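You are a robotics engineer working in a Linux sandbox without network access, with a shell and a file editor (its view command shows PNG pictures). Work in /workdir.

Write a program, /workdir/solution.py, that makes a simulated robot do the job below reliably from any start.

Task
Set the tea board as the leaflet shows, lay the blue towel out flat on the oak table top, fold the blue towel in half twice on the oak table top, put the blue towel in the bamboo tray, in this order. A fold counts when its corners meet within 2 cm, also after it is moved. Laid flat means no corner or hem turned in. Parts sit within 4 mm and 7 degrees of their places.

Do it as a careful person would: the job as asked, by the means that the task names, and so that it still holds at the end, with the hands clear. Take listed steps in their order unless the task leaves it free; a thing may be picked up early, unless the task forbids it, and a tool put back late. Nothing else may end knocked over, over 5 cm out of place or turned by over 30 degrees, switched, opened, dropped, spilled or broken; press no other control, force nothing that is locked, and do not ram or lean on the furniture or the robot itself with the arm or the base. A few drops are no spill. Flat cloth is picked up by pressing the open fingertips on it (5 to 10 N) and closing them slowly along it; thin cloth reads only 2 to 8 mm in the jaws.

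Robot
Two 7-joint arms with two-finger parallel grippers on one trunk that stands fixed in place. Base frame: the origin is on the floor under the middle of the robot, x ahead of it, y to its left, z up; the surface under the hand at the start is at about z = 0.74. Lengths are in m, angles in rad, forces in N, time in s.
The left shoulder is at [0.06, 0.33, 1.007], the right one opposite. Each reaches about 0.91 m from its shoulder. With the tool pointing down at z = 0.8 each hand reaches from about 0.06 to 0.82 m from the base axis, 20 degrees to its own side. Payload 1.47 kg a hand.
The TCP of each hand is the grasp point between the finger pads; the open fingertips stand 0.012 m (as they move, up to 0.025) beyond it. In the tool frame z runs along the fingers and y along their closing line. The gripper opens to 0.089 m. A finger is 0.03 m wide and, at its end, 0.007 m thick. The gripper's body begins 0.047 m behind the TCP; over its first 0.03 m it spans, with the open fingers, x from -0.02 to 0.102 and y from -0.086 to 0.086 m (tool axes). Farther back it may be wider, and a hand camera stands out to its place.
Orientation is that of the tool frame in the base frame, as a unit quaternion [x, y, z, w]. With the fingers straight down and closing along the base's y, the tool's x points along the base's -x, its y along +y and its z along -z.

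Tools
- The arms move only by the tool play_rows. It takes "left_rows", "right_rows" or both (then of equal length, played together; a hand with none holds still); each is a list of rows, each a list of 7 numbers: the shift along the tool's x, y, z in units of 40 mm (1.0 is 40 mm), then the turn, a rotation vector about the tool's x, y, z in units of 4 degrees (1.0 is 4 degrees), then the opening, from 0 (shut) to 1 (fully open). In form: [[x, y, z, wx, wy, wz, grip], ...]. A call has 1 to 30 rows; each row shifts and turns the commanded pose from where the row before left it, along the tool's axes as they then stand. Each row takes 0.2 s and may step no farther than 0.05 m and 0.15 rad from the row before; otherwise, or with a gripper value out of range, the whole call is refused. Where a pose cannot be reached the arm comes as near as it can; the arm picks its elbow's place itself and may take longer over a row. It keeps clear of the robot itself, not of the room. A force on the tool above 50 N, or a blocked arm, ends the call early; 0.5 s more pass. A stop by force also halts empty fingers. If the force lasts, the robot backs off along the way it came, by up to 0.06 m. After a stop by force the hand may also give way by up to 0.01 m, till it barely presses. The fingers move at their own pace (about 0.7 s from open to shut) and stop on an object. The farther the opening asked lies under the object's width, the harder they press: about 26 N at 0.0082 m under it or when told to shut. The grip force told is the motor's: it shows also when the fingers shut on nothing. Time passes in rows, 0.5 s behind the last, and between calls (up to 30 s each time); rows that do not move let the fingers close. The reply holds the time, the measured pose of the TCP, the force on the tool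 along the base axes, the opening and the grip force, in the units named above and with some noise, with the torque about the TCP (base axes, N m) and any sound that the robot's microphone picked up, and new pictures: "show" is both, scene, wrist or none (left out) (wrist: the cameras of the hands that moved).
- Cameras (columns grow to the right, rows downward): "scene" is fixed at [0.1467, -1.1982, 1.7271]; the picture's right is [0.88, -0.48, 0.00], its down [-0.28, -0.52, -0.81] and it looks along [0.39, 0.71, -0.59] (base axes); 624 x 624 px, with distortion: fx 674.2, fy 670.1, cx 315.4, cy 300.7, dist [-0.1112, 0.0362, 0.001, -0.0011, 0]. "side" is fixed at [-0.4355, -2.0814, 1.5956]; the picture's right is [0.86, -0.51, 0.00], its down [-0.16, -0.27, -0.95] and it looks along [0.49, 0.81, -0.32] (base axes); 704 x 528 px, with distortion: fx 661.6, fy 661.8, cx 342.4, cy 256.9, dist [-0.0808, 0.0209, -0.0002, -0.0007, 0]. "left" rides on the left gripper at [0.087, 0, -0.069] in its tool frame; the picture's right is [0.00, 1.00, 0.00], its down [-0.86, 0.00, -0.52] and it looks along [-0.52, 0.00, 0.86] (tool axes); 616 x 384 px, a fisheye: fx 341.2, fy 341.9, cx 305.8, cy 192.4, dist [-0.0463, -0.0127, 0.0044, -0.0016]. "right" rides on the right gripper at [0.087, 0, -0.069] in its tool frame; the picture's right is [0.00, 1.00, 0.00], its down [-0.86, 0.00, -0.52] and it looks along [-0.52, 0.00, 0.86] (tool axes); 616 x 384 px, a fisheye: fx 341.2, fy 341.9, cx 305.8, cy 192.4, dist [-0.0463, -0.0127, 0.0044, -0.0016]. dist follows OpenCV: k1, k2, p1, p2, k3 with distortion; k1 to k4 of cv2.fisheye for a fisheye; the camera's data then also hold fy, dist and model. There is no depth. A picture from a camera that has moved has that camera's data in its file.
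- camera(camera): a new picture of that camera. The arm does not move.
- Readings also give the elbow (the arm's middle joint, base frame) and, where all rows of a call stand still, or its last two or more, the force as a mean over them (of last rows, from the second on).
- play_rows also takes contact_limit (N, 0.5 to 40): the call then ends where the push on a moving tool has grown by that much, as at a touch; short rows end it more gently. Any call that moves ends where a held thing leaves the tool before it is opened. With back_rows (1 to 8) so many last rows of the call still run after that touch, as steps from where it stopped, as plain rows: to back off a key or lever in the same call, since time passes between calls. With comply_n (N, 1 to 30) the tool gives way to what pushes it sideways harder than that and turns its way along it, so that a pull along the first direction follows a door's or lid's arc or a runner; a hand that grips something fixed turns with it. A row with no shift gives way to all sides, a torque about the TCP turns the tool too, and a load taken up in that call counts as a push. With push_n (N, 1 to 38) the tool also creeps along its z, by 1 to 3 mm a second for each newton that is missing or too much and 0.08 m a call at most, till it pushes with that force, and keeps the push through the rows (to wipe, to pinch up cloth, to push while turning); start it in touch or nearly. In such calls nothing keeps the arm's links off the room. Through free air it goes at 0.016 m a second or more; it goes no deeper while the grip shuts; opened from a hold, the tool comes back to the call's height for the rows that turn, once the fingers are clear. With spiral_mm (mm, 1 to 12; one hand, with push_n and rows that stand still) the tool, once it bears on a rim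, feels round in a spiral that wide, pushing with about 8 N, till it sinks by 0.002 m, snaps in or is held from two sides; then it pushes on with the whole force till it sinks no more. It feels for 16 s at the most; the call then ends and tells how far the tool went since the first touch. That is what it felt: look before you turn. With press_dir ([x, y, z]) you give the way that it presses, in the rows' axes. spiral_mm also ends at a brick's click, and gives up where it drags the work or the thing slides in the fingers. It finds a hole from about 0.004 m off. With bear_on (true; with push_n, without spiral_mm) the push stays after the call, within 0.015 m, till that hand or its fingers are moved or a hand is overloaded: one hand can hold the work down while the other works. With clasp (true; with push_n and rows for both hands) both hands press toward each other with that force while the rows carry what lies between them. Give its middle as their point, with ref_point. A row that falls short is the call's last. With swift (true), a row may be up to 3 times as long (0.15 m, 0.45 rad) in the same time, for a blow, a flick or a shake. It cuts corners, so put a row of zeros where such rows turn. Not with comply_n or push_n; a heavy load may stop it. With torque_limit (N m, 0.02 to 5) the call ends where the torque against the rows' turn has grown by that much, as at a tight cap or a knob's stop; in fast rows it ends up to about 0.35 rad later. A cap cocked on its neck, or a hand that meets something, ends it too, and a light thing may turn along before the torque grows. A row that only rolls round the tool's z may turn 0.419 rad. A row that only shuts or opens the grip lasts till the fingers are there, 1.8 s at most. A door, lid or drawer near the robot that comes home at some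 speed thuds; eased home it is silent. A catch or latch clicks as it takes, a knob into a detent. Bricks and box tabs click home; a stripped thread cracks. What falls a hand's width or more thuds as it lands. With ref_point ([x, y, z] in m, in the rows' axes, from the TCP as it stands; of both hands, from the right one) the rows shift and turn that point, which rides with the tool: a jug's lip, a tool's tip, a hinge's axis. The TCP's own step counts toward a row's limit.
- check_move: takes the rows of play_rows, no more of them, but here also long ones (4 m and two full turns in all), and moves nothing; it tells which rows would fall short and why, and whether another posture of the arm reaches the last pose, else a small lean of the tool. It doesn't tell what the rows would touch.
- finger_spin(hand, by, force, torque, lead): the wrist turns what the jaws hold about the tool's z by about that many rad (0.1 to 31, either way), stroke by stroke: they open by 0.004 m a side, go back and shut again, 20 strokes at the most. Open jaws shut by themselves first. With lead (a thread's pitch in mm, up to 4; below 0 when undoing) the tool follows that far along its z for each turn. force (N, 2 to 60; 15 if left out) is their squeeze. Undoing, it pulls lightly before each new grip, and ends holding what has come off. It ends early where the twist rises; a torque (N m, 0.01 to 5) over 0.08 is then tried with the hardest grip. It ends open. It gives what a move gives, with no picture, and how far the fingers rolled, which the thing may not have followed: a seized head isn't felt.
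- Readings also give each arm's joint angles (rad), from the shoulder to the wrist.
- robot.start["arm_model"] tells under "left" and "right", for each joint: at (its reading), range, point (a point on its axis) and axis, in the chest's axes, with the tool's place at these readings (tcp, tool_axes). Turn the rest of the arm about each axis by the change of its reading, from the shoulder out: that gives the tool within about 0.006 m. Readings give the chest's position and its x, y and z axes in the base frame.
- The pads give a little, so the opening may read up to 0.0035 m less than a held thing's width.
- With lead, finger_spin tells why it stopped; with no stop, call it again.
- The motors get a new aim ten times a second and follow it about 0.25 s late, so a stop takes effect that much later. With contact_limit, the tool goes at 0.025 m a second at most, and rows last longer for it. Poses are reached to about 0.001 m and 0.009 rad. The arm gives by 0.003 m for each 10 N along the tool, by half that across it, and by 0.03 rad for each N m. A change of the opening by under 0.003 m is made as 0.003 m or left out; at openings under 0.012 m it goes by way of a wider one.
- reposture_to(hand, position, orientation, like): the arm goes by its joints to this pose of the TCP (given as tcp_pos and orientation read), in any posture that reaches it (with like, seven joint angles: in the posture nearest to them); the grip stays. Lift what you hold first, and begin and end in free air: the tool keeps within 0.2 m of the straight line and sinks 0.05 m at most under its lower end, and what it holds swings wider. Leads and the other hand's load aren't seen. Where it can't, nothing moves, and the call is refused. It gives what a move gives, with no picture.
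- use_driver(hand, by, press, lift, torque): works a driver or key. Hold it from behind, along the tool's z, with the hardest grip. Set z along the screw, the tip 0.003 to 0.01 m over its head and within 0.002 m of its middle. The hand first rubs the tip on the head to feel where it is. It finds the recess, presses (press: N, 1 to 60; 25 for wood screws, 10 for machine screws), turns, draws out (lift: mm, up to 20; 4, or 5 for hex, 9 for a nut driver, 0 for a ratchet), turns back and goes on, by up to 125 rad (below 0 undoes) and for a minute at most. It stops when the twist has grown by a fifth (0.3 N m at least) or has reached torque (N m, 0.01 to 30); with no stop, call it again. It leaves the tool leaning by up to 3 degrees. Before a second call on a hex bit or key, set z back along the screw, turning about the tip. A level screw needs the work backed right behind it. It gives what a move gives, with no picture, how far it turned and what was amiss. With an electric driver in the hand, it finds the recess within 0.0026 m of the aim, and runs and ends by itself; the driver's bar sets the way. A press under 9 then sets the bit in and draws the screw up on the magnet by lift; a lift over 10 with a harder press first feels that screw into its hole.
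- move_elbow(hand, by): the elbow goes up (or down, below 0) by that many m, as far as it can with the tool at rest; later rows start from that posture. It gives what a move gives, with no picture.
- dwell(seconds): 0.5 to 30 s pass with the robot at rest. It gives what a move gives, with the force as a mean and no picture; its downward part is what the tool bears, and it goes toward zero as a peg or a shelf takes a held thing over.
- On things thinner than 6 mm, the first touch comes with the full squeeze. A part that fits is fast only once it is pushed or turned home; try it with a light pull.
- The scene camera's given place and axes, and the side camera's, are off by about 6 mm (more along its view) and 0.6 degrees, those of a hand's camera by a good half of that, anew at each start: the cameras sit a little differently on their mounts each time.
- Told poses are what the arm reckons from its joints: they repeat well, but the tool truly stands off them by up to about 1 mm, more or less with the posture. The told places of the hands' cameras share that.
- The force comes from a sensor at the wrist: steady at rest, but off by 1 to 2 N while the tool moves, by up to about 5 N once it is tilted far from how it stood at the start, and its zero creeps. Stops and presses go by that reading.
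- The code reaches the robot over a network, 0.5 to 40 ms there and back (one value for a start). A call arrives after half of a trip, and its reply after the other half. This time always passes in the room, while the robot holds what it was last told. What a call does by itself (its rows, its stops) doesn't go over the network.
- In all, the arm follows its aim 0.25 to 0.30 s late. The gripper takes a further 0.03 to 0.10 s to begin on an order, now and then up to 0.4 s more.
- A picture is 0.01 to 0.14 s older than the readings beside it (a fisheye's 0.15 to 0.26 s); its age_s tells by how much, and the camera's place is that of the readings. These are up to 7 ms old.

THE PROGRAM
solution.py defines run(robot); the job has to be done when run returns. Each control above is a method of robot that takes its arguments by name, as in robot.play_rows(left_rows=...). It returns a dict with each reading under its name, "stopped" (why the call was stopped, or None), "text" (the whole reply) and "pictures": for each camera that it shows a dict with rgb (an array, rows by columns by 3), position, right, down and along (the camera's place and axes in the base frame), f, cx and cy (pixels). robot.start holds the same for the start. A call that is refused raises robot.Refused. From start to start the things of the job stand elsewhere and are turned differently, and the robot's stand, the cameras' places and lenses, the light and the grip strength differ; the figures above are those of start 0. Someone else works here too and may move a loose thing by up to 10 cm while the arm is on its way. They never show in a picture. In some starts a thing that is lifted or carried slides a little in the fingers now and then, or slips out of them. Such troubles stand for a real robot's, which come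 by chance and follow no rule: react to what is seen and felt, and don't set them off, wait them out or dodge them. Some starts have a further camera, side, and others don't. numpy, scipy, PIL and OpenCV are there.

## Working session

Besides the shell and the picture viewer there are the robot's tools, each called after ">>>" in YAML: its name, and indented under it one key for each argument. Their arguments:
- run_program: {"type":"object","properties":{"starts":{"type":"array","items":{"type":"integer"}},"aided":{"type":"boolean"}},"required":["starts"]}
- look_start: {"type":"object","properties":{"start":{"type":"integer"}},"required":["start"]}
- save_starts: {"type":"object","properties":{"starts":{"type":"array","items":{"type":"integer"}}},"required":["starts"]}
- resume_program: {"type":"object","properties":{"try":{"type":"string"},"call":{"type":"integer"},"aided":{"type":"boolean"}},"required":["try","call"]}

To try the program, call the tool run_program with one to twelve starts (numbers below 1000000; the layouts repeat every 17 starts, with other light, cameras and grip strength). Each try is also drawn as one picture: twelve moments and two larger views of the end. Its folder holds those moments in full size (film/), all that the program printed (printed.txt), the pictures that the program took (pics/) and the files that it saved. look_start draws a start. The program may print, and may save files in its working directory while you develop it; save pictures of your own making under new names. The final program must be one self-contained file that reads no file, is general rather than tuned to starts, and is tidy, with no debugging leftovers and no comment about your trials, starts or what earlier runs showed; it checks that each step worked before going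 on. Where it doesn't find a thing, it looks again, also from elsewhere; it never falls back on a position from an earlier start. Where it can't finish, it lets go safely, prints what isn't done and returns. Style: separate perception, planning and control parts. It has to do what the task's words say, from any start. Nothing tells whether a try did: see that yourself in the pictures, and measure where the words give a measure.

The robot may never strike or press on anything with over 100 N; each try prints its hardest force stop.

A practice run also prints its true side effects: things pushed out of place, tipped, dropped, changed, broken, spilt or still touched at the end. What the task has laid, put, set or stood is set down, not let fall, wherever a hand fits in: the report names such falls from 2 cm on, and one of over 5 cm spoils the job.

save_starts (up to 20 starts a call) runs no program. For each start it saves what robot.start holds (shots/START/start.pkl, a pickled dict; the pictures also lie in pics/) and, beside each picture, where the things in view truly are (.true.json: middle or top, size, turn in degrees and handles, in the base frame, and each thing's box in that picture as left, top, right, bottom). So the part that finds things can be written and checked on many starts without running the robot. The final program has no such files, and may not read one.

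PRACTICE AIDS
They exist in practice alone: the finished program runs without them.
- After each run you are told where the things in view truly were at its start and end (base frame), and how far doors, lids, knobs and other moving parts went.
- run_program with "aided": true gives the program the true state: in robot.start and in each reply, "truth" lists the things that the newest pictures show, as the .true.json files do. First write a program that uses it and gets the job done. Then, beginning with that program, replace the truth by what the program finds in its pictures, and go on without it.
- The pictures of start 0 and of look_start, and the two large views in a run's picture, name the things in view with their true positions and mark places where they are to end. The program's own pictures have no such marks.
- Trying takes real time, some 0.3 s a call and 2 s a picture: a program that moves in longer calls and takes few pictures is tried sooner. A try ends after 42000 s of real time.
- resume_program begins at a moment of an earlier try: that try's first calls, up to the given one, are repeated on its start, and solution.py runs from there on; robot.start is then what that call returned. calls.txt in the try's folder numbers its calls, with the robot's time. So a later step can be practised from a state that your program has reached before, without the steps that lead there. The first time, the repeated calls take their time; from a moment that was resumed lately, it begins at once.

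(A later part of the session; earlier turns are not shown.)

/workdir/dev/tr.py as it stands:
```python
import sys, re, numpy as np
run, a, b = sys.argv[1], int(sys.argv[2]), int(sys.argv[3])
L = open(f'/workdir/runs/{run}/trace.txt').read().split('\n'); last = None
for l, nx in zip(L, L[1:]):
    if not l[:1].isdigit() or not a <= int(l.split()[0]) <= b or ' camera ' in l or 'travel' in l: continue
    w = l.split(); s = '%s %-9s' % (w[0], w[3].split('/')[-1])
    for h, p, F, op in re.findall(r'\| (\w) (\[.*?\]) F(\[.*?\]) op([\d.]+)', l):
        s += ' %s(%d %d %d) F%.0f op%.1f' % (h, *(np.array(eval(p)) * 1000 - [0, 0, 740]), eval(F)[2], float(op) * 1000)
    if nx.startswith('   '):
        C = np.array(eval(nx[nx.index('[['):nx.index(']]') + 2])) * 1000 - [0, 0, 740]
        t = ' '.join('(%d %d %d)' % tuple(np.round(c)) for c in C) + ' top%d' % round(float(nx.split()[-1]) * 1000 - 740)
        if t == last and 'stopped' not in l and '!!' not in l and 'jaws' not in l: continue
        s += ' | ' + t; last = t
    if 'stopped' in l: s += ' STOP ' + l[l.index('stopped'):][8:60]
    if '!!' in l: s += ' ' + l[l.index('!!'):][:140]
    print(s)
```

```bash
cd /workdir; for s in 480 593 519 538 574 462; do echo == $s; grep -B3 -h "hang False" runs/028_start$s/log.txt | grep -v "still_there" | cut -c1-190; done; echo; grep -h "    pinch" runs/028_start*/log.txt | awk '{print}' | cut -c1-90 | head -150 | tr '\n' ' ' | sed 's/    pinch//g; s/call [0-9]*//g; s/right/r/g; s/left/l/g'
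```

```text
== 480
    pinch True {'right': 0.01, 'left': 0.0079} call 214
  TAKE True turn -0.03 merit 0.011 {'right': ([0.546, 0.0], 176, -4.77), 'left': ([0.541, 0.184], -180, 4.71)}
    hang False lay [0.51  0.085] way 0 merit -0.031 open 0.81 top 0.868  d01 291 d12 292 d23 255 d30 267 d02 392 d13 366 [[0.308, -0.078, 0.741], [0.302, 0.213, 0.741], [0.593, 0.191, 0.741]
--
    pinch True {'right': 0.0084, 'left': 0.0076} call 229
  TAKE True turn -0.06 merit 0.022 {'right': ([0.315, -0.027], 16, -4.43), 'left': ([0.303, 0.163], 0, 4.71)}
    hang False lay [0.43 0.08] way 180 merit -0.033 open 0.75 top 0.768  d01 291 d12 288 d23 138 d30 281 d02 386 d13 301 [[0.318, -0.077, 0.745], [0.289, 0.213, 0.741], [0.577, 0.209, 0.741]
--
    pinch True {'left': 0.0072} call 240
  TAKE True turn -0.21 merit 0.029 {'left': ([0.369, -0.062], 113, 3.54)}
    hang False lay [0.41 0.04] way 239 merit -0.020 open 0.76 top 0.769  d01 292 d12 292 d23 138 d30 285 d02 391 d13 302 [[0.323, -0.09, 0.741], [0.283, 0.199, 0.741], [0.575, 0.209, 0.741],
--
    pinch True {'right': 0.0065, 'left': 0.0067} call 255
  TAKE True turn -0.11 merit 0.028 {'right': ([0.311, -0.04], 10, -4.53), 'left': ([0.289, 0.151], 6, 4.81)}
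    hang False lay [0.43 0.08] way 180 merit -0.035 open 0.70 top 0.836  d01 282 d12 278 d23 143 d30 288 d02 389 d13 293 [[0.301, -0.079, 0.741], [0.296, 0.189, 0.83], [0.558, 0.213, 0.741],
--
    pinch True {'right': 0.0072, 'left': 0.0067} call 270
  TAKE True turn 1.00 merit 0.009 {'right': ([0.353, -0.066], 108, -2.83), 'left': ([0.527, 0.046], 137, 3.96)}
    hang False lay [0.51 0.09] way 0 merit -0.058 open 0.48 top 0.835  d01 225 d12 152 d23 151 d30 263 d02 369 d13 62 [[0.358, -0.097, 0.741], [0.491, 0.08, 0.779], [0.574, 0.202, 0.741], [0
--
    pinch True {'right': 0.0103, 'left': 0.0079} call 298
  TAKE True turn 0.39 merit 0.011 {'right': ([0.408, -0.049], 139, -2.28), 'left': ([0.497, 0.169], -161, 1.91)}
    hang False lay [0.51 0.09] way 0 merit -0.058 open 0.37 top 0.844  d01 225 d12 141 d23 200 d30 167 d02 362 d13 79 [[0.474, 0.198, 0.755], [0.437, -0.023, 0.741], [0.38, -0.152, 0.751], [
== 593
    pinch True {'right': 0.0024, 'left': 0.0054} call 177
  TAKE True turn 0.00 merit 0.009 {'right': ([0.319, -0.069], -15, -4.97), 'left': ([0.319, 0.115], 11, 4.91)}
    hang False lay [0.47  0.025] way 180 merit -0.057 open 0.73 top 0.881  d01 295 d12 250 d23 241 d30 269 d02 378 d13 332 [[0.556, 0.168, 0.745], [0.549, -0.127, 0.741], [0.333, -0.112, 0.8
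--
    pinch True {'right': 0.0075, 'left': 0.0024} call 192
  TAKE True turn 0.07 merit 0.020 {'right': ([0.552, -0.078], 168, -4.92), 'left': ([0.564, 0.115], -173, 4.83)}
    hang False lay [0.55 0.06] way 0 merit -0.025 open 0.37 top 0.863  d01 264 d12 148 d23 153 d30 223 d02 208 d13 293 [[0.556, 0.172, 0.852], [0.626, -0.057, 0.741], [0.489, -0.005, 0.765],
== 519
    pinch True {'right': 0.0056, 'left': 0.0084} call 328
  TAKE True turn 0.51 merit 0.012 {'right': ([0.389, -0.014], 146, -2.17), 'left': ([0.518, 0.173], -173, 1.69)}
    hang False lay [0.51  0.115] way -5 merit -0.074 open 0.34 top 0.851  d01 174 d12 181 d23 182 d30 156 d02 323 d13 99 [[0.343, -0.085, 0.741], [0.368, 0.087, 0.741], [0.519, 0.186, 0.749]
== 538
    pinch True {'right': 0.0072, 'left': 0.0108} call 316
  TAKE True turn 0.51 merit 0.003 {'right': ([0.323, -0.026], -17, -5.02), 'left': ([0.405, 0.119], -32, 4.15)}
    hang False lay [0.39 0.02] way 180 merit -0.026 open 0.68 top 0.830  d01 184 d12 277 d23 295 d30 264 d02 341 d13 359 [[0.434, 0.167, 0.829], [0.603, 0.148, 0.758], [0.581, -0.128, 0.741]
== 574
    pinch True {'left': 0.0071} call 280
  TAKE True turn -0.26 merit 0.029 {'left': ([0.38, -0.095], 115, 3.58)}
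    hang False lay [ 0.51  -0.015] way 239 merit -0.024 open 0.41 top 0.775  d01 218 d12 165 d23 36 d30 257 d02 223 d13 193 [[0.339, -0.132, 0.741], [0.536, -0.039, 0.741], [0.418, 0.077, 0.
--
    pinch True {'right': 0.0071, 'left': 0.0084} call 310
  TAKE True turn -0.78 merit 0.023 {'right': ([0.674, -0.115], 78, -0.21), 'left': ([0.484, 0.019], -15, 4.45)}
    hang False lay [0.54 0.03] way 190 merit -0.292 open 0.59 top 0.838  d01 214 d12 276 d23 156 d30 240 d02 316 d13 310 [[0.709, -0.137, 0.818], [0.777, 0.051, 0.741], [0.504, 0.091, 0.741]
== 462
    pinch True {'right': 0.0081, 'left': 0.0024} call 395
  TAKE True turn 0.84 merit 0.004 {'right': ([0.398, 0.207], -38, -2.23), 'left': ([0.548, 0.341], -56, 3.73)}
    hang False lay [0.37 0.2 ] way 180 merit -0.111 open 0.36 top 0.864  d01 129 d12 252 d23 241 d30 249 d02 285 d13 129 [[0.61, 0.096, 0.761], [0.487, 0.131, 0.774], [0.556, 0.361, 0.852], 

 True {'r': 0.0041, 'l': 0.0065}   True {'r': 0.0056, 'l': 0.0024}   True {'r': 0.0024, 'l': 0.0048}   True {'r': 0.0024, 'l': 0.0024}   True {'l': 0.006}   True {'l': 0.002}   True {'r': 0.0032}   True {'r': 0.0032, 'l': 0.01}   True {'r': 0.006, 'l': 0.0048}   True {'r': 0.006, 'l': 0.0024}   True {'r': 0.0024, 'l': 0.0024}   True {'l': 0.0068}   True {'r': 0.0065, 'l': 0.0025}   True {'r': 0.0025, 'l': 0.0029}   True {'r': 0.0032, 'l': 0.0025}   True {'l': 0.0076}   True {'l': 0.0084}   True {'r': 0.008, 'l': 0.0076}   True {'r': 0.0072, 'l': 0.0032}   True {'r': 0.0072, 'l': 0.0025}   True {'r': 0.0025, 'l': 0.0032}   True {'r': 0.0087, 'l': 0.0084}   True {'r': 0.0025, 'l': 0.0084}   True {'r': 0.0025, 'l': 0.008}   True {'r': 0.0068, 'l': 0.0025}   True {'l': 0.0068}   True {'r': 0.0073, 'l': 0.0026}   True {'r': 0.0026, 'l': 0.0036}   True {'r': 0.0023, 'l':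 0.0023}   True {'r': 0.0023, 'l': 0.0023}   True {'l': 0.005}   True {'l': 0.005}   True {'r': 0.0109, 'l': 0.0079}   True {'r': 0.0076, 'l': 0.0026}   True {'r': 0.0063, 'l': 0.0023}   True {'r': 0.0023, 'l': 0.0036}   True {'l': 0.004}   True {'r': 0.0081, 'l': 0.0024}   True {'r': 0.0024, 'l': 0.0045}   False {'r': 0.0483, 'l': 0.0477}   False {'r': 0.0552, 'l': 0.0549}   False {'r': 0.0621, 'l': 0.0615}   True {'l': 0.0024}   True {'l': 0.0069}   True {'r': 0.0069}   True {'l': 0.0039}   True {'l': 0.0057}   True {'r': 0.0057, 'l': 0.0057}   True {'r': 0.0081, 'l': 0.0024}   True {'r': 0.0033, 'l': 0.0069}   False {'l': 0.0009}   True {'r': 0.0063, 'l': 0.0069}   True {'r': 0.006, 'l': 0.006}   True {'r': 0.006, 'l': 0.0045}   True {'r': 0.0067, 'l': 0.0076}   True {'r': 0.012, 'l': 0.0076}   True {'r': 0.0024, 'l': 0.0089}   True {'r': 0.0084, 'l': 0.0076}   True {'r': 0.0029, 'l': 0.0029}   True {'r': 0.01, 'l': 0.0079}   True {'r': 0.0084, 'l': 0.0076}   True {'l': 0.0072}   True {'r': 0.0065, 'l': 0.0067}   True {'r': 0.0072, 'l': 0.0067}   True {'l': 0.0024}   True {'r': 0.0103, 'l': 0.0079}   True {'r': 0.0089, 'l': 0.0089}   True {'l': 0.0072}   True {'r': 0.01, 'l': 0.0092}   True {'r': 0.0024, 'l': 0.0124}   True {'r': 0.0024, 'l': 0.0124}   True {'r': 0.0096, 'l': 0.0024}   True {'r': 0.0045, 'l': 0.006}   True {'r': 0.0024, 'l': 0.0069}   True {'r': 0.0063, 'l': 0.0063}   True {'r': 0.0063, 'l': 0.0072}   True {'r': 0.006, 'l': 0.006}   True {'r': 0.0024, 'l': 0.0036}   True {'l': 0.0048}   True {'r': 0.0029, 'l': 0.0029}   True {'r': 0.0053, 'l': 0.0065}   True {'r': 0.0024, 'l': 0.0024}   True {'r': 0.0024, 'l': 0.0024}   True {'l': 0.0036}   True {'l': 0.004}   True {'r': 0.0067, 'l': 0.0067}   False {'r': 0.0, 'l': 0.0072}   True {'r': 0.006, 'l': 0.0056}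   True {'r': 0.0067, 'l': 0.0024}   True {'l': 0.006}   True {'r': 0.0056, 'l': 0.0084}   True {'r': 0.0115, 'l': 0.0019}   True {'r': 0.0024}   True {'r': 0.0084, 'l': 0.0096}   True {'r': 0.0084, 'l': 0.0027}   True {'r': 0.0068, 'l': 0.0068}   True {'r': 0.0024, 'l': 0.0024}   True {'l': 0.004}   True {'l': 0.0024}   True {'r': 0.0024, 'l': 0.0032}   True {'r': 0.0072, 'l': 0.0108}   True {'r': 0.0068, 'l': 0.0027}   True {'r': 0.0027, 'l': 0.0064}   True {'r': 0.0068, 'l': 0.0084}   True {'r': 0.0088, 'l': 0.0027}   True {'r': 0.0088, 'l': 0.0032}   True {'r': 0.0084, 'l': 0.0025}   True {'r': 0.0025, 'l': 0.0025}   True {'r': 0.0056, 'l': 0.0053}   True {'r': 0.0025, 'l': 0.0025}   True {'l': 0.0059}   True {'l': 0.0067}   True {'l': 0.0104}   True {'r': 0.0064, 'l': 0.0053}   True {'r': 0.0056, 'l': 0.0025}   True {'r': 0.0087, 'l': 0.0025}   True {'r': 0.0025, 'l': 0.0025}   True {'r': 0.0084, 'l': 0.0064}   True {'r': 0.0025, 'l': 0.0045}   True {'l': 0.0109}   True {'r': 0.0061, 'l': 0.012}   True {'r': 0.0076, 'l': 0.0023}   True {'r': 0.0023, 'l': 0.0036}   True {'l': 0.0084}   True {'r': 0.0115}   True {'r': 0.0071, 'l': 0.0076}   True {'r': 0.0067, 'l': 0.0071}   True {'r': 0.0023, 'l': 0.0067}   True {'l': 0.0071}   True {'r': 0.0027, 'l': 0.0067}   True {'r': 0.0071, 'l': 0.0084}   True {'r': 0.0061, 'l': 0.0084}   True {'r': 0.0063}   True {'r': 0.0023, 'l': 0.0071}   True {'r': 0.0032, 'l': 0.0067}   True {'r': 0.0031}   True {'r': 0.0024, 'l': 0.0024}   True {'r': 0.0024, 'l': 0.0024}   True {'r': 0.0024, 'l': 0.0027}   True {'r': 0.0024, 'l': 0.0054}   True {'r': 0.0075, 'l': 0.0024}   True {'l': 0.0024}   True {'r': 0.002, 'l': 0.0024}   True {'r': 0.0024, 'l': 0.0027}   True {'r': 0.0024, 'l': 0.0024}   True {'r': 0.0024, 'l': 0.0071}   True {'r': 0.0024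, 'l': 0.0024}   True {'l': 0.0065}   True {'r': 0.0069, 'l': 0.0063}   True {'r': 0.0063, 'l': 0.0024}  
```

```bash
cd /workdir; python3 dev/tr.py 028_start480 206 265 | cut -c1-330
```

```text
208 approach  l(530 183 92) F-0 op48.0 r(534 1 92) F-0 op47.5 | (257 -54 2) (252 222 1) (539 235 1) (544 -55 1) top15
213 pinch     l(530 183 23) F8 op48.8 r(536 1 23) F8 op48.4 | (257 -54 2) (253 222 1) (539 235 1) (544 -55 1) top15
214 jaws      l(531 182 26) F8 op7.9 r(536 2 25) F6 op10.0 | (273 -57 4) (279 231 1) (546 227 25) (556 -38 7) top25
215 carry     l(525 181 143) F-1 op0.0 r(529 1 141) F-1 op9.6 | (308 -78 1) (302 213 1) (593 191 1) (548 -36 109) top128 STOP in row 4 (left hand): the held thing left the tool; 
217 carry     r(510 85 50) F0 op9.6 | (332 -76 1) (302 213 1) (592 202 1) (537 56 28) top39
218 jaws      r(509 84 50) F-0 op30.0 | (332 -76 1) (302 213 1) (592 202 1) (539 47 31) top38
219 let_go    r(544 85 120) F-1 op30.0 | (331 -76 1) (302 213 1) (592 202 1) (562 66 1) top30
228 pinch     l(314 162 23) F10 op48.8 r(326 -24 23) F8 op49.2 | (331 -75 1) (302 213 1) (592 202 1) (562 66 1) top30
229 jaws      l(315 161 25) F7 op7.6 r(327 -23 26) F6 op8.4 | (322 -71 10) (297 203 7) (577 209 1) (556 73 1) top28
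230 carry     l(327 162 108) F-0 op0.0 r(339 -21 108) F-0 op0.0 | (318 -77 5) (289 213 1) (577 209 1) (556 73 1) top28 STOP in row 3 (left hand): the held thing left the tool; 
231 jaws      l(327 162 108) F-0 op30.0 r(339 -21 107) F-0 op30.0 | (318 -77 5) (289 213 1) (577 209 1) (556 73 1) top28
240 jaws      l(365 -52 26) F7 op7.2 | (326 -87 4) (283 198 1) (575 209 1) (557 73 1) top29
241 carry     l(367 -43 113) F-1 op0.0 | (323 -90 1) (283 199 1) (575 209 1) (557 72 1) top29 STOP in row 3 (left hand): the held thing left the tool; 
242 jaws      l(368 -44 113) F-1 op30.0 | (323 -90 1) (283 199 1) (575 209 1) (557 72 1) top29
254 pinch     l(300 150 23) F8 op48.8 r(322 -38 23) F6 op48.8 | (323 -90 1) (284 199 1) (575 209 1) (557 72 1) top29
255 jaws      l(301 150 26) F6 op6.7 r(323 -37 26) F7 op6.5 | (317 -85 5) (279 190 8) (559 213 1) (551 68 1) top26
256 carry     l(314 152 108) F-0 op1.9 r(336 -34 107) F-0 op0.0 | (301 -79 1) (296 189 90) (558 213 1) (548 70 1) top96 STOP in row 3 (right hand): the held thing left the tool;
258 carry     l(429 80 49) F-1 op1.9 | (301 -78 1) (412 118 30) (558 214 1) (548 70 1) top37
259 jaws      l(429 80 49) F-1 op30.0 | (301 -78 1) (430 112 52) (558 214 1) (548 70 1) top52
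260 let_go    l(395 80 120) F-1 op30.0 | (301 -78 1) (489 93 27) (558 214 1) (548 70 1) top32
```

```bash
cd /workdir; python3 dev/ears.py 028 2>&1 | grep -v hung | cut -c1-150
```

```text
== 028_start408
  TAKE ['c1@66', 'c3@50'] 
  TAKE ['c0@61', 'c3@55'] 
  TAKE ['c1@51', 'c2@54'] 
   look 189  0/z1 /g4   6/z1 /g8   6/z2 /g2   1/z1 /g1  top 755 sides [291, 286, 290, 290]
    smooth ['c1@59'] ['-3']
   look 197  1/z1 /g4   6/z1 /g9   6/z2 /g3   1/z1 /g1  top 755 sides [294, 291, 289, 291]
    smooth ['c2@66'] ['-7']
   look 205  3/z1 /g6  14/z1 /g14  2/z1 /g0   1/z1 /g1  top 749 sides [290, 295, 294, 291]
    smooth ['c1@37'] ['42']
   look 214  1/z1 /g4   2/z-5/g5   5/z-7/g0   2/z1 /g0  top 747 sides [294, 294, 290, 291]
  TAKE ['c1@148', 'c2@146'] 
== 028_start426
  TAKE ['c1@3', 'c3@49'] 
  TAKE ['c0@37', 'c3@55'] 
   look 151  5/z3 /g7   0/z1 /g3   1/z1 /g2   8/z1 /g2  top 755 sides [284, 284, 291, 283]
    smooth ['c0@57'] ['-175']
   look 158  5/z1 /g9   1/z1 /g3   0/z1 /g1   8/z1 /g1  top 755 sides [290, 284, 291, 287]
    smooth ['c3@67'] ['-174']
   look 165  2/z1 /g4   1/z1 /g4   5/z1 /g2   3/z1 /g1  top 750 sides [290, 287, 292, 294]
  TAKE ['c1@145', 'c3@145'] 
== 028_start444
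  TAKE ['c2@35', 'c3@37'] 
  TAKE ['c1@33', 'c0@30'] 
  TAKE ['c2@39', 'c3@38'] 
   look 165 12/z15/g6   2/z1 /g4   1/z3 /g2   3/z1 /g4  top 755 sides [291, 287, 287, 280]
    smooth ['c2@53'] ['-1']
   look 172 11/z15/g6   3/z1 /g5   2/z1 /g4   3/z1 /g3  top 755 sides [290, 291, 287, 280]
    smooth ['c3@52'] ['-4']
   look 181 12/z15/g6   2/z1 /g4   1/z1 /g3   1/z1 /g3  top 755 sides [290, 289, 294, 284]
  TAKE ['c1@145', 'c0@138'] 
== 028_start462
  TAKE ['c1@46', 'c3@27'] 
  TAKE ['c2@53', 'c3@45'] 
  TAKE ['c2@52'] 
  TAKE ['c0@48'] 
  TAKE ['c2@47'] 
  TAKE ['c2@35'] 
  TAKE ['c2@29'] 
  TAKE ['c0@30', 'c2@20'] 
  TAKE ['c3@36', 'c2@32'] 
  TAKE ['c0@50', 'c3@77'] 
  TAKE ['c0@54', 'c3@49'] 
  TAKE ['c1@118', 'c3@56'] 
  TAKE ['c1@30', 'c0@54'] 
== 028_start480
  TAKE ['c1@21', 'c3@35'] 
  TAKE ['c1@31', 'c3@20'] 
  TAKE ['c0@53', 'c2@47'] 
  TAKE ['c0@48', 'c1@51'] 
  TAKE ['c0@35', 'c1@46'] 
   look 190  3/z1 /g4   5/z1 /g1   4/z1 /g5   4/z1 /g5  top 756 sides [282, 281, 291, 289]
    smooth ['c0@47'] ['0']
   look 197  5/z1 /g3   4/z1 /g1   4/z1 /g4   4/z1 /g5  top 756 sides [280, 278, 289, 289]
    smooth ['c1@55'] ['-3']
   look 206  5/z2 /g7  14/z1 /g0   3/z1 /g4   4/z1 /g5  top 755 sides [276, 287, 290, 287]
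  TAKE ['c3@55', 'c2@51'] 
  TAKE ['c0@51', 'c1@50'] 
  TAKE ['c0@53'] 
  TAKE ['c0@51', 'c1@48'] 
  TAKE ['c0@53', 'c3@31'] 
  TAKE ['c2@39'] 
  TAKE ['c1@71', 'c0@49'] 
  TAKE ['c1@22', 'c0@49'] 
  TAKE ['c2@16'] 
  TAKE ['c2@40', 'c3@26'] 
  TAKE ['c1@51', 'c0@54'] 
  TAKE ['c1@46', 'c0@61'] 
== 028_start500
  TAKE ['c1@20', 'c3@61'] 
  TAKE ['c1@27', 'c3@41'] 
  TAKE ['c2@41', 'c3@47'] 
  TAKE ['c1@42', 'c0@40'] 
   look 204 10/z7 /g1   7/z1 /g5   4/z1 /g5   3/z1 /g4  top 752 sides [273, 287, 298, 294]
    smooth ['c1@51'] ['-179']
   look 211  5/z7 /g0  20/z1 /g13  3/z1 /g5   3/z1 /g3  top 754 sides [279, 276, 297, 293]
    smooth ['c0@53'] ['-177']
   look 218  1/z4 /g1  19/z1 /g11  2/z2 /g4   1/z1 /g3  top 754 sides [282, 274, 297, 295]
  TAKE ['c2@41', 'c3@37'] 
   look 233  1/z5 /g1   6/z1 /g8   7/z2 /g8   9/z1 /g4  top 755 sides [289, 282, 294, 288]
    smooth ['c2@46'] ['-3']
   look 240  0/z5 /g1   5/z1 /g6  10/z1 /g12 11/z1 /g4  top 755 sides [287, 288, 293, 287]
    smooth ['c3@55'] ['-8']
   look 249  1/z5 /g0   5/z1 /g6   6/z1 /g8  18/z1 /g0  top 755 sides [291, 288, 290, 294]
  TAKE ['c1@39', 'c0@42'] 
   look 264 11/z6 /g2  13/z1 /g7   3/z1 /g6   5/z1 /g7  top 755 sides [274, 276, 298, 292]
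    smooth ['c1@40'] ['-178']
   look 273  4/z3 /g2  17/z27/g2   8/z1 /g5   4/z1 /g6  top 767 sides [282, 278, 297, 292]
    smooth ['c0@52'] ['-176']
   look 280  0/z3 /g0  15/z27/g1   4/z1 /g4   4/z1 /g6  top 768 sides [284, 277, 297, 292]
  TAKE ['c1@132', 'c3@146'] 
== 028_start519
  TAKE ['c1@52', 'c3@51'] 
  TAKE ['c1@94', 'c0@51'] 
  TAKE ['c3@28', 'c0@51'] 
   look 157 13/z1 /g4   3/z1 /g5   5/z1 /g5   6/z1 /g8  top 756 sides [285, 288, 286, 277]
    smooth ['c3@37'] ['-14']
   look 164 15/z1 /g3   4/z1 /g5   5/z1 /g5   5/z1 /g4  top 756 sides [285, 288, 294, 279]
    smooth ['c0@58'] ['-17']
   look 171  5/z1 /g4   4/z1 /g6   3/z1 /g5   2/z1 /g2  top 748 sides [290, 287, 293, 288]
  TAKE ['c3@146', 'c1@144'] 
== 028_start538
  TAKE ['c1@38', 'c3@30'] 
  TAKE ['c0@50', 'c2@122'] 
  TAKE ['c1@53', 'c0@38'] 
   look 195  2/z12/g1  12/z1 /g4   4/z1 /g5   0/z1 /g2  top 756 sides [281, 289, 292, 291]
    smooth ['c1@58'] ['178']
   look 202  5/z12/g1   2/z1 /g4   3/z1 /g4   2/z1 /g3  top 756 sides [285, 296, 293, 289]
    smooth ['c0@50'] ['-178']
   look 211  1/z7 /g0   5/z1 /g4   3/z1 /g3   1/z1 /g3  top 749 sides [288, 296, 293, 292]
  TAKE ['c1@149', 'c0@145'] 
== 028_start556
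  TAKE ['c1@42', 'c3@41'] 
  TAKE ['c0@39', 'c3@62'] 
   look 156  5/z19/g6   6/z1 /g8   9/z11/g4   6/z1 /g3  top 763 sides [281, 286, 271, 276]
    smooth ['c0@47'] ['167']
   look 163 12/z12/g9   6/z1 /g8   9/z11/g5   6/z1 /g4  top 763 sides [280, 286, 271, 278]
    smooth ['c3@77'] ['169']
  TAKE ['c1@41', 'c2@35'] 
   look 185  8/z14/g5   1/z1 /g1   2/z2 /g0   6/z2 /g3  top 755 sides [279, 295, 290, 283]
    smooth ['c1@53'] ['1']
   look 192  7/z14/g4   4/z1 /g4   0/z3 /g1   7/z2 /g3  top 754 sides [286, 296, 289, 286]
    smooth ['c2@52'] ['-3']
   look 201  7/z13/g5   0/z1 /g1   3/z1 /g4   4/z2 /g2  top 753 sides [283, 295, 296, 286]
  TAKE ['c0@142', 'c2@149'] 
== 028_start574
  TAKE ['c2@53', 'c3@34'] 
  TAKE ['c2@51', 'c3@50'] 
   look 140  2/z8 /g0   2/z1 /g3   3/z2 /g1   2/z1 /g1  top 751 sides [292, 290, 291, 293]
    smooth ['c2@62'] ['1']
   look 147  2/z8 /g0   3/z1 /g4   2/z1 /g3   4/z1 /g1  top 750 sides [293, 293, 295, 291]
    smooth ['c3@65'] ['-3']
   look 155  3/z8 /g0   2/z1 /g3   1/z1 /g1   0/z1 /g1  top 748 sides [293, 289, 297, 295]
  TAKE ['c1@146', 'c3@149'] 
== 028_start593
  TAKE ['c3@36'] 
  TAKE ['c1@54', 'c0@93'] 
  TAKE ['c2@53', 'c3@30'] 
  TAKE ['c2@48', 'c3@43'] 
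  TAKE ['c2@49', 'c3@44'] 
  TAKE ['c1@50', 'c0@53'] 
  TAKE ['c1@49'] 
  TAKE ['c1@51', 'c2@93'] 
  TAKE ['c0@53', 'c3@44'] 
   look 241 21/z1 /g4  23/z1 /g11 10/z4 /g7  22/z1 /g1  top 765 sides [245, 271, 268, 256]
    smooth ['c0@42'] ['180']
   look 248  8/z1 /g3  23/z1 /g11  8/z4 /g6  19/z1 /g0  top 756 sides [271, 271, 267, 267]
    smooth ['c3@34'] ['-176']
   look 255  1/z1 /g0  22/z1 /g11  6/z6 /g2  19/z1 /g3  top 755 sides [271, 271, 276, 274]
    smooth ['c1@25'] ['45']
   look 262  2/z1 /g3  13/z1 /g7   7/z4 /g4  22/z1 /g8  top 754 sides [284, 274, 275, 275]
    smooth ['c1@34'] ['46']
   look 269  3/z1 /g5   8/z1 /g0   6/z4 /g4  21/z1 /g8  top 755 sides [289, 270, 275, 270]
  TAKE ['c1@43', 'c2@52'] 
   look 284  2/z1 /g3  22/z1 /g12 14/z2 /g0  24/z1 /g10 top 759 sides [287, 256, 278, 277]
    smooth ['c1@51'] ['0']
   look 291  2/z1 /g3  22/z1 /g15 18/z1 /g0  24/z1 /g9  top 756 sides [287, 263, 274, 277]
    smooth ['c2@67'] ['-6']
   look 298  2/z1 /g3  23/z1 /g14  5/z1 /g4  22/z1 /g7  top 755 sides [283, 265, 277, 276]
    smooth ['c1@33'] ['46']
   look 305  2/z1 /g2   1/z1 /g2   7/z2 /g0  24/z1 /g9  top 751 sides [294, 292, 276, 277]
    smooth ['c3@23'] ['-135']
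   look 312  2/z1 /g1   1/z1 /g1   5/z1 /g0  23/z1 /g9  top 749 sides [293, 292, 280, 278]
  TAKE ['c1@55', 'c2@48'] 
   look 328  1/z1 /g3   9/z1 /g0  16/z1 /g1  22/z1 /g9  top 756 sides [292, 285, 278, 278]
    smooth ['c1@66'] ['-2']
   look 335  1/z1 /g2   8/z1 /g9  18/z1 /g0  22/z1 /g10 top 756 sides [294, 289, 276, 278]
    smooth ['c2@65'] ['-7']
   look 344  1/z1 /g3   1/z1 /g1   1/z1 /g2  21/z1 /g9  top 748 sides [290, 294, 279, 277]
    smooth ['c3@25'] ['-135']
   look 351  2/z1 /g2   0/z1 /g3   3/z2 /g1  21/z1 /g8  top 748 sides [293, 293, 279, 278]
  TAKE ['c0@147', 'c3@130'] 
== 028_start611
  TAKE ['c1@45', 'c3@49'] 
  TAKE ['c0@41', 'c3@30'] 
   look 141 11/z7 /g10  8/z1 /g11  8/z1 /g8   9/z7 /g7  top 759 sides [275, 291, 269, 260]
    smooth ['c0@39'] ['173']
  TAKE ['c1@40', 'c2@40'] 
   look 163  3/z2 /g2  13/z1 /g1   4/z4 /g2   7/z8 /g4  top 755 sides [285, 290, 287, 279]
    smooth ['c1@59'] ['1']
   look 170  2/z2 /g3  12/z1 /g1   7/z3 /g3   7/z9 /g4  top 756 sides [286, 290, 286, 281]
    smooth ['c2@59'] ['-3']
   look 178  1/z1 /g2  17/z1 /g2   1/z1 /g3   8/z7 /g6  top 756 sides [285, 289, 293, 281]
   look 184  1/z1 /g2  17/z1 /g1   2/z1 /g3   6/z7 /g5  top 756 sides [285, 289, 293, 281]
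  TAKE ['c0@43', 'c3@36'] 
   look 199 10/z7 /g9  35/z1 /g22  3/z3 /g4  10/z1 /g7  top 758 sides [250, 282, 282, 278]
  TAKE ['c1@34', 'c2@35'] 
   look 214  3/z18/g1  17/z1 /g9   6/z4 /g3   6/z1 /g7  top 762 sides [253, 287, 284, 278]
    smooth ['c1@44'] ['-4']
   look 221  6/z6 /g3  22/z1 /g10  9/z4 /g6   6/z1 /g7  top 756 sides [252, 288, 285, 288]
    smooth ['c2@52'] ['-8']
   look 229  4/z5 /g3  22/z1 /g9  12/z2 /g3   4/z1 /g7  top 756 sides [249, 288, 289, 289]
    smooth ['c1@29'] ['43']
   look 237  0/z7 /g1  33/z1 /g19 13/z-2/g1   6/z1 /g7  top 756 sides [256, 287, 289, 281]
    smooth ['c1@26'] ['42']
  TAKE ['c0@38', 'c3@39'] 
   look 259  3/z11/g2   1/z1 /g4   3/z4 /g3   6/z1 /g3  top 757 sides [287, 296, 283, 282]
    smooth ['c0@52'] ['-179']
   look 266  4/z3 /g5   1/z1 /g4   4/z4 /g4  13/z1 /g3  top 756 sides [292, 295, 283, 285]
    smooth ['c3@61'] ['-174']
   look 274  1/z3 /g2   1/z1 /g4   2/z4 /g3  11/z1 /g0  top 756 sides [292, 295, 294, 287]
  TAKE ['c2@36'] 
  TAKE ['c0@43', 'c3@16'] 
  TAKE ['c0@41', 'c3@57'] 
  TAKE ['c0@44', 'c1@32'] 
  TAKE ['c0@37', 'c1@37'] 
  TAKE ['c0@36', 'c1@35'] 
```

```bash
cd /workdir; cat rep/rep.py; cat parts/40_plan.py | sed -n 1,110p
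```

```text
"""My own rough stand-in of a towel and a pair of fingers, to think about pinches."""
import mujoco, numpy as np, time, cv2
N, SIDE, R = 21, 0.295, 0.001
def build(young=0, mu_t=0.6, mu_c=0.6, mu_f=1.2, dt=0.002, solver='CG', hands=1, cone='elliptic', it=60, mass=0.03):
    h = SIDE / (N - 1)
    el = f'<elasticity young="{young}" poisson="0" thickness="0.002" elastic2d="bend"/>' if young else ''
    hand = lambda k: f'''<body name="h{k}" pos="0 0 0" gravcomp="1">
      <joint name="x{k}" type="slide" axis="1 0 0"/><joint name="y{k}" type="slide" axis="0 1 0"/><joint name="z{k}" type="slide" axis="0 0 1"/>
      <joint name="w{k}" type="hinge" axis="0 0 1"/><joint name="t{k}" type="hinge" axis="1 0 0"/>
      <inertial pos="0 0 0" mass="0.5" diaginertia=".002 .002 .002"/>
      <body gravcomp="1"><joint name="a{k}" type="slide" axis="0 1 0" armature="0.3"/><geom type="box" size=".015 .0035 .022" pos="0 .0035 .022" mass=".03" friction="{mu_f}" contype="2" conaffinity="1" priority="2" solref="0.005 1"/></body>
      <body gravcomp="1"><joint name="b{k}" type="slide" axis="0 -1 0" armature="0.3"/><geom type="box" size=".015 .0035 .022" pos="0 -.0035 .022" mass=".03" friction="{mu_f}" contype="2" conaffinity="1" priority="2" solref="0.005 1"/></body></body>'''
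    act = lambda k: f'''<position joint="x{k}" kp="6600" kv="120"/><position joint="y{k}" kp="6600" kv="120"/><position joint="z{k}" kp="3300" kv="90"/>
      <position joint="w{k}" kp="33" kv=".5"/><position joint="t{k}" kp="33" kv=".5"/><position joint="a{k}" kp="12000" kv="150" forcerange="-52 52"/>'''
    xml = f'''<mujoco><option timestep="{dt}" solver="{solver}" iterations="{it}" tolerance="1e-7" cone="{cone}" impratio="{5 if cone == 'elliptic' else 1}" integrator="implicitfast" jacobian="sparse"/><size memory="200M"/>
    <worldbody><geom type="plane" size="1 1 .1" friction="{mu_t}" priority="1" solref="0.005 1"/>
    <flexcomp name="c" type="grid" count="{N} {N} 1" spacing="{h} {h} {h}" pos="0 0 {R}" radius="{R}" dim="2" mass="{mass}">
      <edge equality="true" solref="0.004 1" solimp="0.99 0.999 0.001"/><contact friction="{mu_c}" selfcollide="auto" internal="false" solref="0.005 1" solimp="0.99 0.999 0.001" condim="3"/>{el}</flexcomp>
    {''.join(hand(k) for k in range(hands))}</worldbody>
    <equality>{''.join(f'<joint joint1="a{k}" joint2="b{k}" solref="0.004 1"/>' for k in range(hands))}</equality>
    <actuator>{''.join(act(k) for k in range(hands))}</actuator></mujoco>'''
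    m = mujoco.MjModel.from_xml_string(xml); m.dof_damping[:3 * N * N] = 1e-4
    return m, mujoco.MjData(m)
if __name__ == '__main__':
    for solver in ('CG', 'Newton'):
        m, d = build(solver=solver); d.ctrl[:] = [0, 0, .05, 0, 0, .03]; d.qpos[-7:] = [0, 0, .05, 0, 0, .03, .03]
        t = time.time()
        for _ in range(50): mujoco.mj_step(m, d)
        print(solver, (time.time() - t) / 50, d.ncon, d.nefc, d.flexvert_xpos[:, 2].min(), d.flexvert_xpos[:, 2].max())

# ---------------------------------------------------------------- planning: room for the hand

def body_points(thing):
    """Points on a part's outside."""
    kind, rim = thing.kind, spokes(20)
    if kind is POT:
        line = np.vstack([SPOUT_LINE + [0.004, 0.003], (HANDLE_LINE + [0.004, 0.003]) * [-1, 1]])
        levels = ((0.035, 0.012), (0.043, 0.025), (0.041, 0.042), (0.032, 0.064), (0.015, 0.064))
        extra = [at(line[:, :1] * heading(thing.spout), line[:, 1])]
    elif kind is LID:
        levels, extra = ((0.029, 0.009), (0.018, 0.015), (0.007, 0.032)), []
    else:
        levels = [(kind.radius, kind.height * share) for share in (0.4, 0.7, 1.0)] + [(0.012, kind.height)]
        extra = []
    return thing.foot + np.vstack([at(rim * radius, z) for radius, z in levels] + extra)


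def board_points(board):
    local = plane_grid(-BOARD_SIZE / 2, BOARD_SIZE / 2 + 0.001, 0.01295).reshape(-1, 2)
    rings = [board.point(seat + spokes(20) * outer, RING_TOP) for seat, _, outer in RINGS]
    return np.vstack([board.point(local)] + rings)


def hand_boxes(opening):
    """The hand as boxes (low and high corner) in the tool's frame, for its side toward +y."""
    tip, half = finger_reach(opening), opening / 2
    return np.array([[[-0.015, half, tip - 0.014], [0.015, half + 0.007, tip]],
                     [[-0.015, half, tip - 0.036], [0.015, half + 0.011, tip - 0.014]],
                     [[-0.018, half, -0.047], [0.018, half + 0.03, tip - 0.036]],
                     [[-0.02, 0.0, -0.08], [0.04, max(0.06, half + 0.042), -0.047]],
                     [[0.04, 0.0, -0.12], [0.112, 0.027, -0.047]],
                     [[-0.07, 0.0, -0.26], [0.06, 0.06, -0.08]]])


def hand_room(pose, opening, clutter):
    """The least distance between the hand and any of the points."""
    local = (clutter[np.linalg.norm(clutter[:, :2] - pose.p[:2], axis=1) < 0.22] - pose.p) @ pose.axes
    local[:, 1] = abs(local[:, 1])
    boxes = hand_boxes(opening)
    outside = np.maximum(boxes[:, 0] - local[:, None], local[:, None] - boxes[:, 1])
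    gaps = np.linalg.norm(np.maximum(outside, 0), axis=-1) + np.minimum(outside.max(-1), 0)
    return float(gaps.min(initial=0.1))


def yaw_range(hand, place):
    """The yaws that the last joint allows with some to spare, over a place."""
    bearing = angle_of(place[:2] - SHOULDER[hand][:2])
    return (bearing - 6.0, bearing - 0.2) if hand == "right" else (bearing + 0.2, bearing + 6.0)


def allowed_yaw(hand, place, wish):
    return float(np.clip(wish, *yaw_range(hand, place)))


def easy_posture(hand, pose):
    """Rough joint angles for a pose, with the elbow up and no joint near its end."""
    bearing, stretch = angle_of(pose.p[:2] - SHOULDER[hand][:2]), arm_stretch(hand, pose)
    mirror = 1 if hand == "right" else -1
    return [mirror * bearing, 3.6 * stretch - 1.5, 0.0, 3.6 - 3.7 * stretch, 0.0, 1.2,
            float(np.clip(mirror * (bearing - pose.yaw) - math.pi, -2.9, 2.9))]


def arm_stretch(hand, pose):
    """How far the wrist is from the shoulder; the arm is straight at about 0.65."""
    along = pose.axes[:, 2]
    flange = pose.p - 0.247 * along - SHOULDER[hand]
    return norm(flange - 0.076 * unit(flange - (flange @ along) * along))


def looking_at(target, distance, yaw, tilt=CAMERA_TILT):
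    """The pose from which the camera has the target in its middle; with the full tilt, from above."""
    pose = Pose(np.zeros(3), yaw, -heading(yaw) * tilt)
    return replace(pose, p=target - pose.axes @ (distance * CAMERA_AXES[2] + CAMERA_IN_TOOL))


# ---------------------------------------------------------------- planning: moving a part

def approach_opening(kind):
    return min(MAX_OPENING, kind.grip_width + (0.02 if kind is LID else 0.012))


def holding(kind, foot, yaw):
    return Pose(foot + UP * (kind.grip_height + finger_reach(kind.grip_width)), yaw)


def plan_grip(hand, thing, seat, spout, clutter, yaw_now):
    """The yaws at which to take a part and to set it on its seat."""
    kind, opening = thing.kind, approach_opening(thing.kind)

    def options(foot, yaws):
        low, high = yaw_range(hand, foot)
        return [(yaw, min(0.012, hand_room(holding(kind, foot, yaw), opening, clutter)))
                for yaw in yaws if low <= yaw <= high]

    if kind is POT:
        askew = np.radians([0, -12, 12, -24, 24, -36, 36])
        yaws = (np.arange(-3, 4)[:, None] * math.pi + askew).ravel()
        pairs = [(a, b) for a in options(thing.foot, wrap(thing.spout) + yaws) for b in options(seat, wrap(spout) + yaws)
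                 if abs(wrap((b[0] - a[0]) - (spout - thing.spout))) < 0.01]
    else:
        yaws = np.radians(np.arange(-400, 401, 10))
        pairs = itertools.product(options(thing.foot, yaws), options(seat, yaws))

    def merit(pair):
        (take, room), (put, room_after) = pair
        askew = abs(wrap(take - thing.spout, math.pi)) if kind is POT else 0.0
        return (2000 * min(room, room_after) + 500 * (room + room_after) - 20 * askew
                - abs(put - take) - 0.7 * abs(take - yaw_now))
```

```bash
cd /workdir; for s in 408 426 444 462 480 500 519 538 556 574 593 611; do echo -n "$s ff: "; grep -h "pinch/jaws" runs/028_start$s/trace.txt | grep -o "ff[0-9]*" | sort | uniq -c | sort -rn | head -2 | tr '\n' ' '; echo; done; python3 dev/tr.py 028_start426 195 222 | cut -c1-300; cat dev/mock.py
```

```text
408 ff:       9 ff28       4 ff4 
426 ff:       5 ff3       3 ff27 
444 ff:       4 ff24       3 ff21 
462 ff:       7 ff22       4 ff4 
480 ff:       8 ff24       6 ff3 
500 ff:       5 ff4       2 ff5 
519 ff:       8 ff28       3 ff4 
538 ff:       5 ff4       4 ff7 
556 ff:       9 ff28       5 ff4 
574 ff:       7 ff3       3 ff4 
593 ff:       4 ff24       3 ff26 
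611 ff:       6 ff4       5 ff28 
195 touch_down l(530 25 21) F0 op72.0 | (425 -125 5) (422 -116 7) (419 173 2) (421 172 1) top21
196 pinch     l(531 25 20) F7 op72.8 | (425 -125 5) (422 -116 7) (419 173 2) (421 172 1) top22
197 jaws      l(532 24 26) F8 op7.6 | (455 -120 6) (451 -112 7) (441 161 3) (440 161 1) top31
199 jaws      l(530 25 27) F2 op24.9 | (453 -126 5) (448 -118 7) (436 165 3) (436 165 1) top29
200 shift_grip l(529 26 65) F0 op24.9 | (453 -126 5) (448 -118 7) (435 165 3) (436 165 1) top30
203 jaws      l(472 25 29) F1 op9.7 | (439 -102 5) (436 -93 7) (435 167 2) (438 171 1) top37
205 carry     l(433 -64 184) F-0 op9.7 | (451 -69 9) (373 -69 42) (375 -42 26) (505 54 4) top176
207 carry     l(432 100 98) F0 op9.7 | (450 -70 5) (366 37 2) (373 21 1) (507 55 1) top90 !! left hand out of reach, approached as far as the arm can: row 12 (row 12: joint 3, 7 at its end (1 is at the shoulder); short by 0.016 m 
209 _rejoin   l(432 98 99) F-0 op9.7 | (450 -70 5) (366 37 2) (373 21 1) (507 55 1) top91
210 carry     l(432 99 98) F0 op9.7 | (450 -70 5) (366 37 2) (373 21 1) (507 55 1) top90 !! left hand out of reach, approached as far as the arm can: row 1 (row 1: joint 3, 7 at its end (1 is at the shoulder); short by 0.015 m an
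212 _rejoin   l(432 97 100) F0 op9.7 | (450 -70 5) (366 37 2) (373 20 1) (507 55 1) top92
213 carry     l(432 99 98) F0 op9.7 | (450 -70 5) (366 37 2) (373 21 1) (507 55 1) top90 !! left hand out of reach, approached as far as the arm can: row 1 (row 1: joint 3, 7 at its end (1 is at the shoulder); short by 0.015 m an
215 carry     l(429 84 51) F0 op9.7 | (450 -70 5) (364 43 2) (373 22 1) (507 55 1) top52
216 jaws      l(429 84 51) F0 op29.6 | (450 -70 5) (364 43 2) (373 22 2) (507 55 1) top52
217 let_go    l(429 120 120) F0 op29.6 | (451 -70 5) (364 43 2) (373 22 1) (507 55 1) top52
"""Kinematic stand-in for the robot with a drawn table; catches Python errors. usage: mock.py START [state]"""
import sys, os, pickle, json, shutil, numpy as np, cv2
from scipy.spatial.transform import Rotation
S = int(sys.argv[1]); d = f'/tmp/mock_start{S}'; shutil.rmtree(d, ignore_errors=True); os.makedirs(d + '/pics'); os.chdir(d)
G = {}; exec(compile(open('/workdir/solution.py').read(), 'solution.py', 'exec'), G)
sys.path.insert(0, '/workdir/dev')
import glob
truth = []
for f in glob.glob(f'/workdir/shots/{S}/pics/*.true.json'):
    for t in json.load(open(f))['things']:
        if not any(o['name'] == t['name'] and o.get('centre') == t.get('centre') for o in truth): truth.append(t)
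tw = [t for t in truth if t['name'] == 'blue towel'][0]; cx, cy, _ = [t for t in truth if t['name'] == 'oak table top'][0]['top']
SHAPES = [[(0, .18), (-.1, -.05), (0, -.18), (.03, 0)], [(0, .18), (-.1, -.05), (0, -.18), (.1, -.05)], [(-.146, .146), (-.146, -.146), (.146, -.146), (.146, .146)]]
LAYS = []
_lay = G['ClothHands'].lay_down
def lay_down(self, lay, speed): LAYS.append(lay); return _lay(self, lay, speed)
G['ClothHands'].lay_down = lay_down
class R:
    class Refused(Exception): pass
    def __init__(s):
        s.start = pickle.load(open(f'/workdir/shots/{S}/start.pkl', 'rb')); s.start['truth'] = truth; s.r = dict(s.start); s.n = 0; s.stage = -1; s.shut = False; s.next()
        s.r['stopped'] = None; s.r['text'] = ''
    def next(s):
        s.stage += 1; m = np.array([cx - .15, cy + .09])
        sq = np.array(SHAPES[2])
        if os.environ.get("STAGE") and s.stage == 0: s.stage = int(os.environ["STAGE"])
        if s.stage == 0: s.poly = m + np.array([(0, .12), (-.08, 0.04), (-.06, -.03), (0, -.08), (.06, -.03), (.08, .04)]); C = [m, m, m, s.poly[0]]
        elif s.stage == 1: s.poly = m + np.array([(0.0, .18), (-.1, -.08), (0, -.18), (.1, -.08)]) @ np.array([[.8, -.6], [.6, .8]]); C = [m, s.poly[2], m, s.poly[0]]
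        elif s.stage == 2: s.poly = m + sq * [0.7, 1]; C = [s.poly[0], s.poly[1], m, m]
        elif s.stage == 3: s.poly = (LAYS[-1].middle + G['turned'](sq, LAYS[-1].way)) if LAYS else m + sq; C = s.poly
        elif s.stage in (4, 5): s.poly = LAYS[-1].middle + G['turned'](sq * [.5, 1], LAYS[-1].way) if s.stage == 4 else s.poly; C = s.poly[[0, 1, 1, 0]]
        elif s.stage == 6: s.poly = LAYS[-1].middle + G['turned'](sq * .5 + [.05, 0], LAYS[-1].way); C = s.poly[[0] * 4]
        else: s.poly = np.array([cx - .185, cy + .35]) + sq * .5; C = s.poly[[0] * 4]
        tw['own_corners'] = [[*p, 0.741] for p in np.array(C).tolist()]; tw['lies_open'] = 1.0 if s.stage == 3 else 0.5
    def play_rows(s, left_rows=None, right_rows=None, **k):
        s.r = dict(s.r)
        assert not (left_rows and right_rows) or len(left_rows) == len(right_rows)
        was = s.shut
        for h, rows in (('left', left_rows), ('right', right_rows)):
            if not rows: continue
            assert 1 <= len(rows) <= 30
            p = np.array(s.r[h + '_tcp_pos']); M = Rotation.from_quat(s.r[h + '_orientation'])
            for r in rows:
                assert np.linalg.norm(r[:3]) * .04 <= .0501 and np.radians(np.linalg.norm(r[3:6]) * 4) <= .1501 and 0 <= r[6] <= 1, r
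                p = p + M.apply(np.array(r[:3]) * .04); M = M * Rotation.from_rotvec(np.radians(np.array(r[3:6]) * 4))
                assert p[2] > 0.75, p
            s.r[h + '_tcp_pos'] = np.round(p, 4).tolist(); s.r[h + '_orientation'] = M.as_quat().tolist(); s.r[h + '_opening'] = max(0.002, rows[-1][6] * .089); s.r[h + '_elbow'] = (G['SHOULDER'][h] + [0, 0, .3]).tolist()
            s.shut = rows[-1][6] == 0 and (s.shut or 'push_n' in k or (s.stage >= 5 and rows[0][6] > 0.3))
            st = G['arm_stretch'](h, G['Pose'].from_axes(p, M.as_matrix(), 0))
            if st > 0.64: print('STRETCH', h, p, st)
        if was and not s.shut: s.next()
        s.r['time'] += 0.5 + 0.2 * len(left_rows or right_rows)
        return s.r
    def reposture_to(s, hand, position, orientation, like=None):
        s.r = dict(s.r); s.r[hand + '_tcp_pos'] = position; s.r[hand + '_orientation'] = orientation; return s.r
    def move_elbow(s, **k): return s.r
    def dwell(s, **k): return s.r
    def check_move(s, **k): return {'text': 'every row is in reach'}
    def camera(s, camera):
        pic = dict(s.start['pictures'][camera]); pic['rgb'] = np.full((384, 616, 3), (180, 140, 90), np.uint8)
        v = G['View'](pic, G['Pose'].from_axes(s.r[camera + '_tcp_pos'], Rotation.from_quat(s.r[camera + '_orientation']).as_matrix(), 0), 0.089, np.zeros(6))
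        pts = np.vstack([np.linspace(a, b, 20) for a, b in zip(s.poly, np.roll(s.poly, -1, 0))])
        cv2.fillPoly(pic['rgb'], [np.round(v.project(G['at'](pts, .742))).astype(np.int32)], (50, 75, 130))
        s.n += 1; cv2.imwrite('pics/%03d_%s.png' % (s.n, camera), pic['rgb'][..., ::-1])
        return {'pictures': {camera: pic}, 'truth': truth}
def mock_tea(tea):
    b = [t for t in truth if t['name'] == 'tea board'][0]
    tea.board = B = G['Board'](G['at'](b['centre'][:2], 0.74), np.radians(b['yaw']))
    tea.placed = [G['Thing'](G['POT'], B.point(G['POT_SEAT']), 1, B.yaw + np.pi / 2)] + [G['Thing'](G['CUP'], B.point(c)) for c in G['CUP_SEATS']]
    M = G['MAP_GRID']; tea.station.table.top = (abs(M[..., 0] - cx) < .32) & (abs(M[..., 1] - cy) < .505)
    T = tea.station.table; T.add = lambda *a: None; T.top &= ~((M[..., 0] > cx + .12) & (M[..., 1] < cy)); T.seen[:] = True; T.oak, T.other = T.top * 1.0, ~T.top * 1.0
G['MOCK_TEA'] = mock_tea
G['find_tray'] = lambda *a: G['Tray'](np.array([cx - .185, cy + .35]), 0.0, 1.0)
G['fit_tray'] = lambda *a: G['Tray'](np.array([cx - .185, cy + .35]), 0.0, 1.0)
G['run'](R()); print(''.join(l[:170].split('open 0.')[0].split('open 1.')[0].rstrip() + '\n' for l in open('log.txt') if len(sys.argv) < 3 or l.startswith(('Trace', '  File', 'FOLD', 'STOW')) or 'Error' in l or (' hang' in l and 'lay' in l)))
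```

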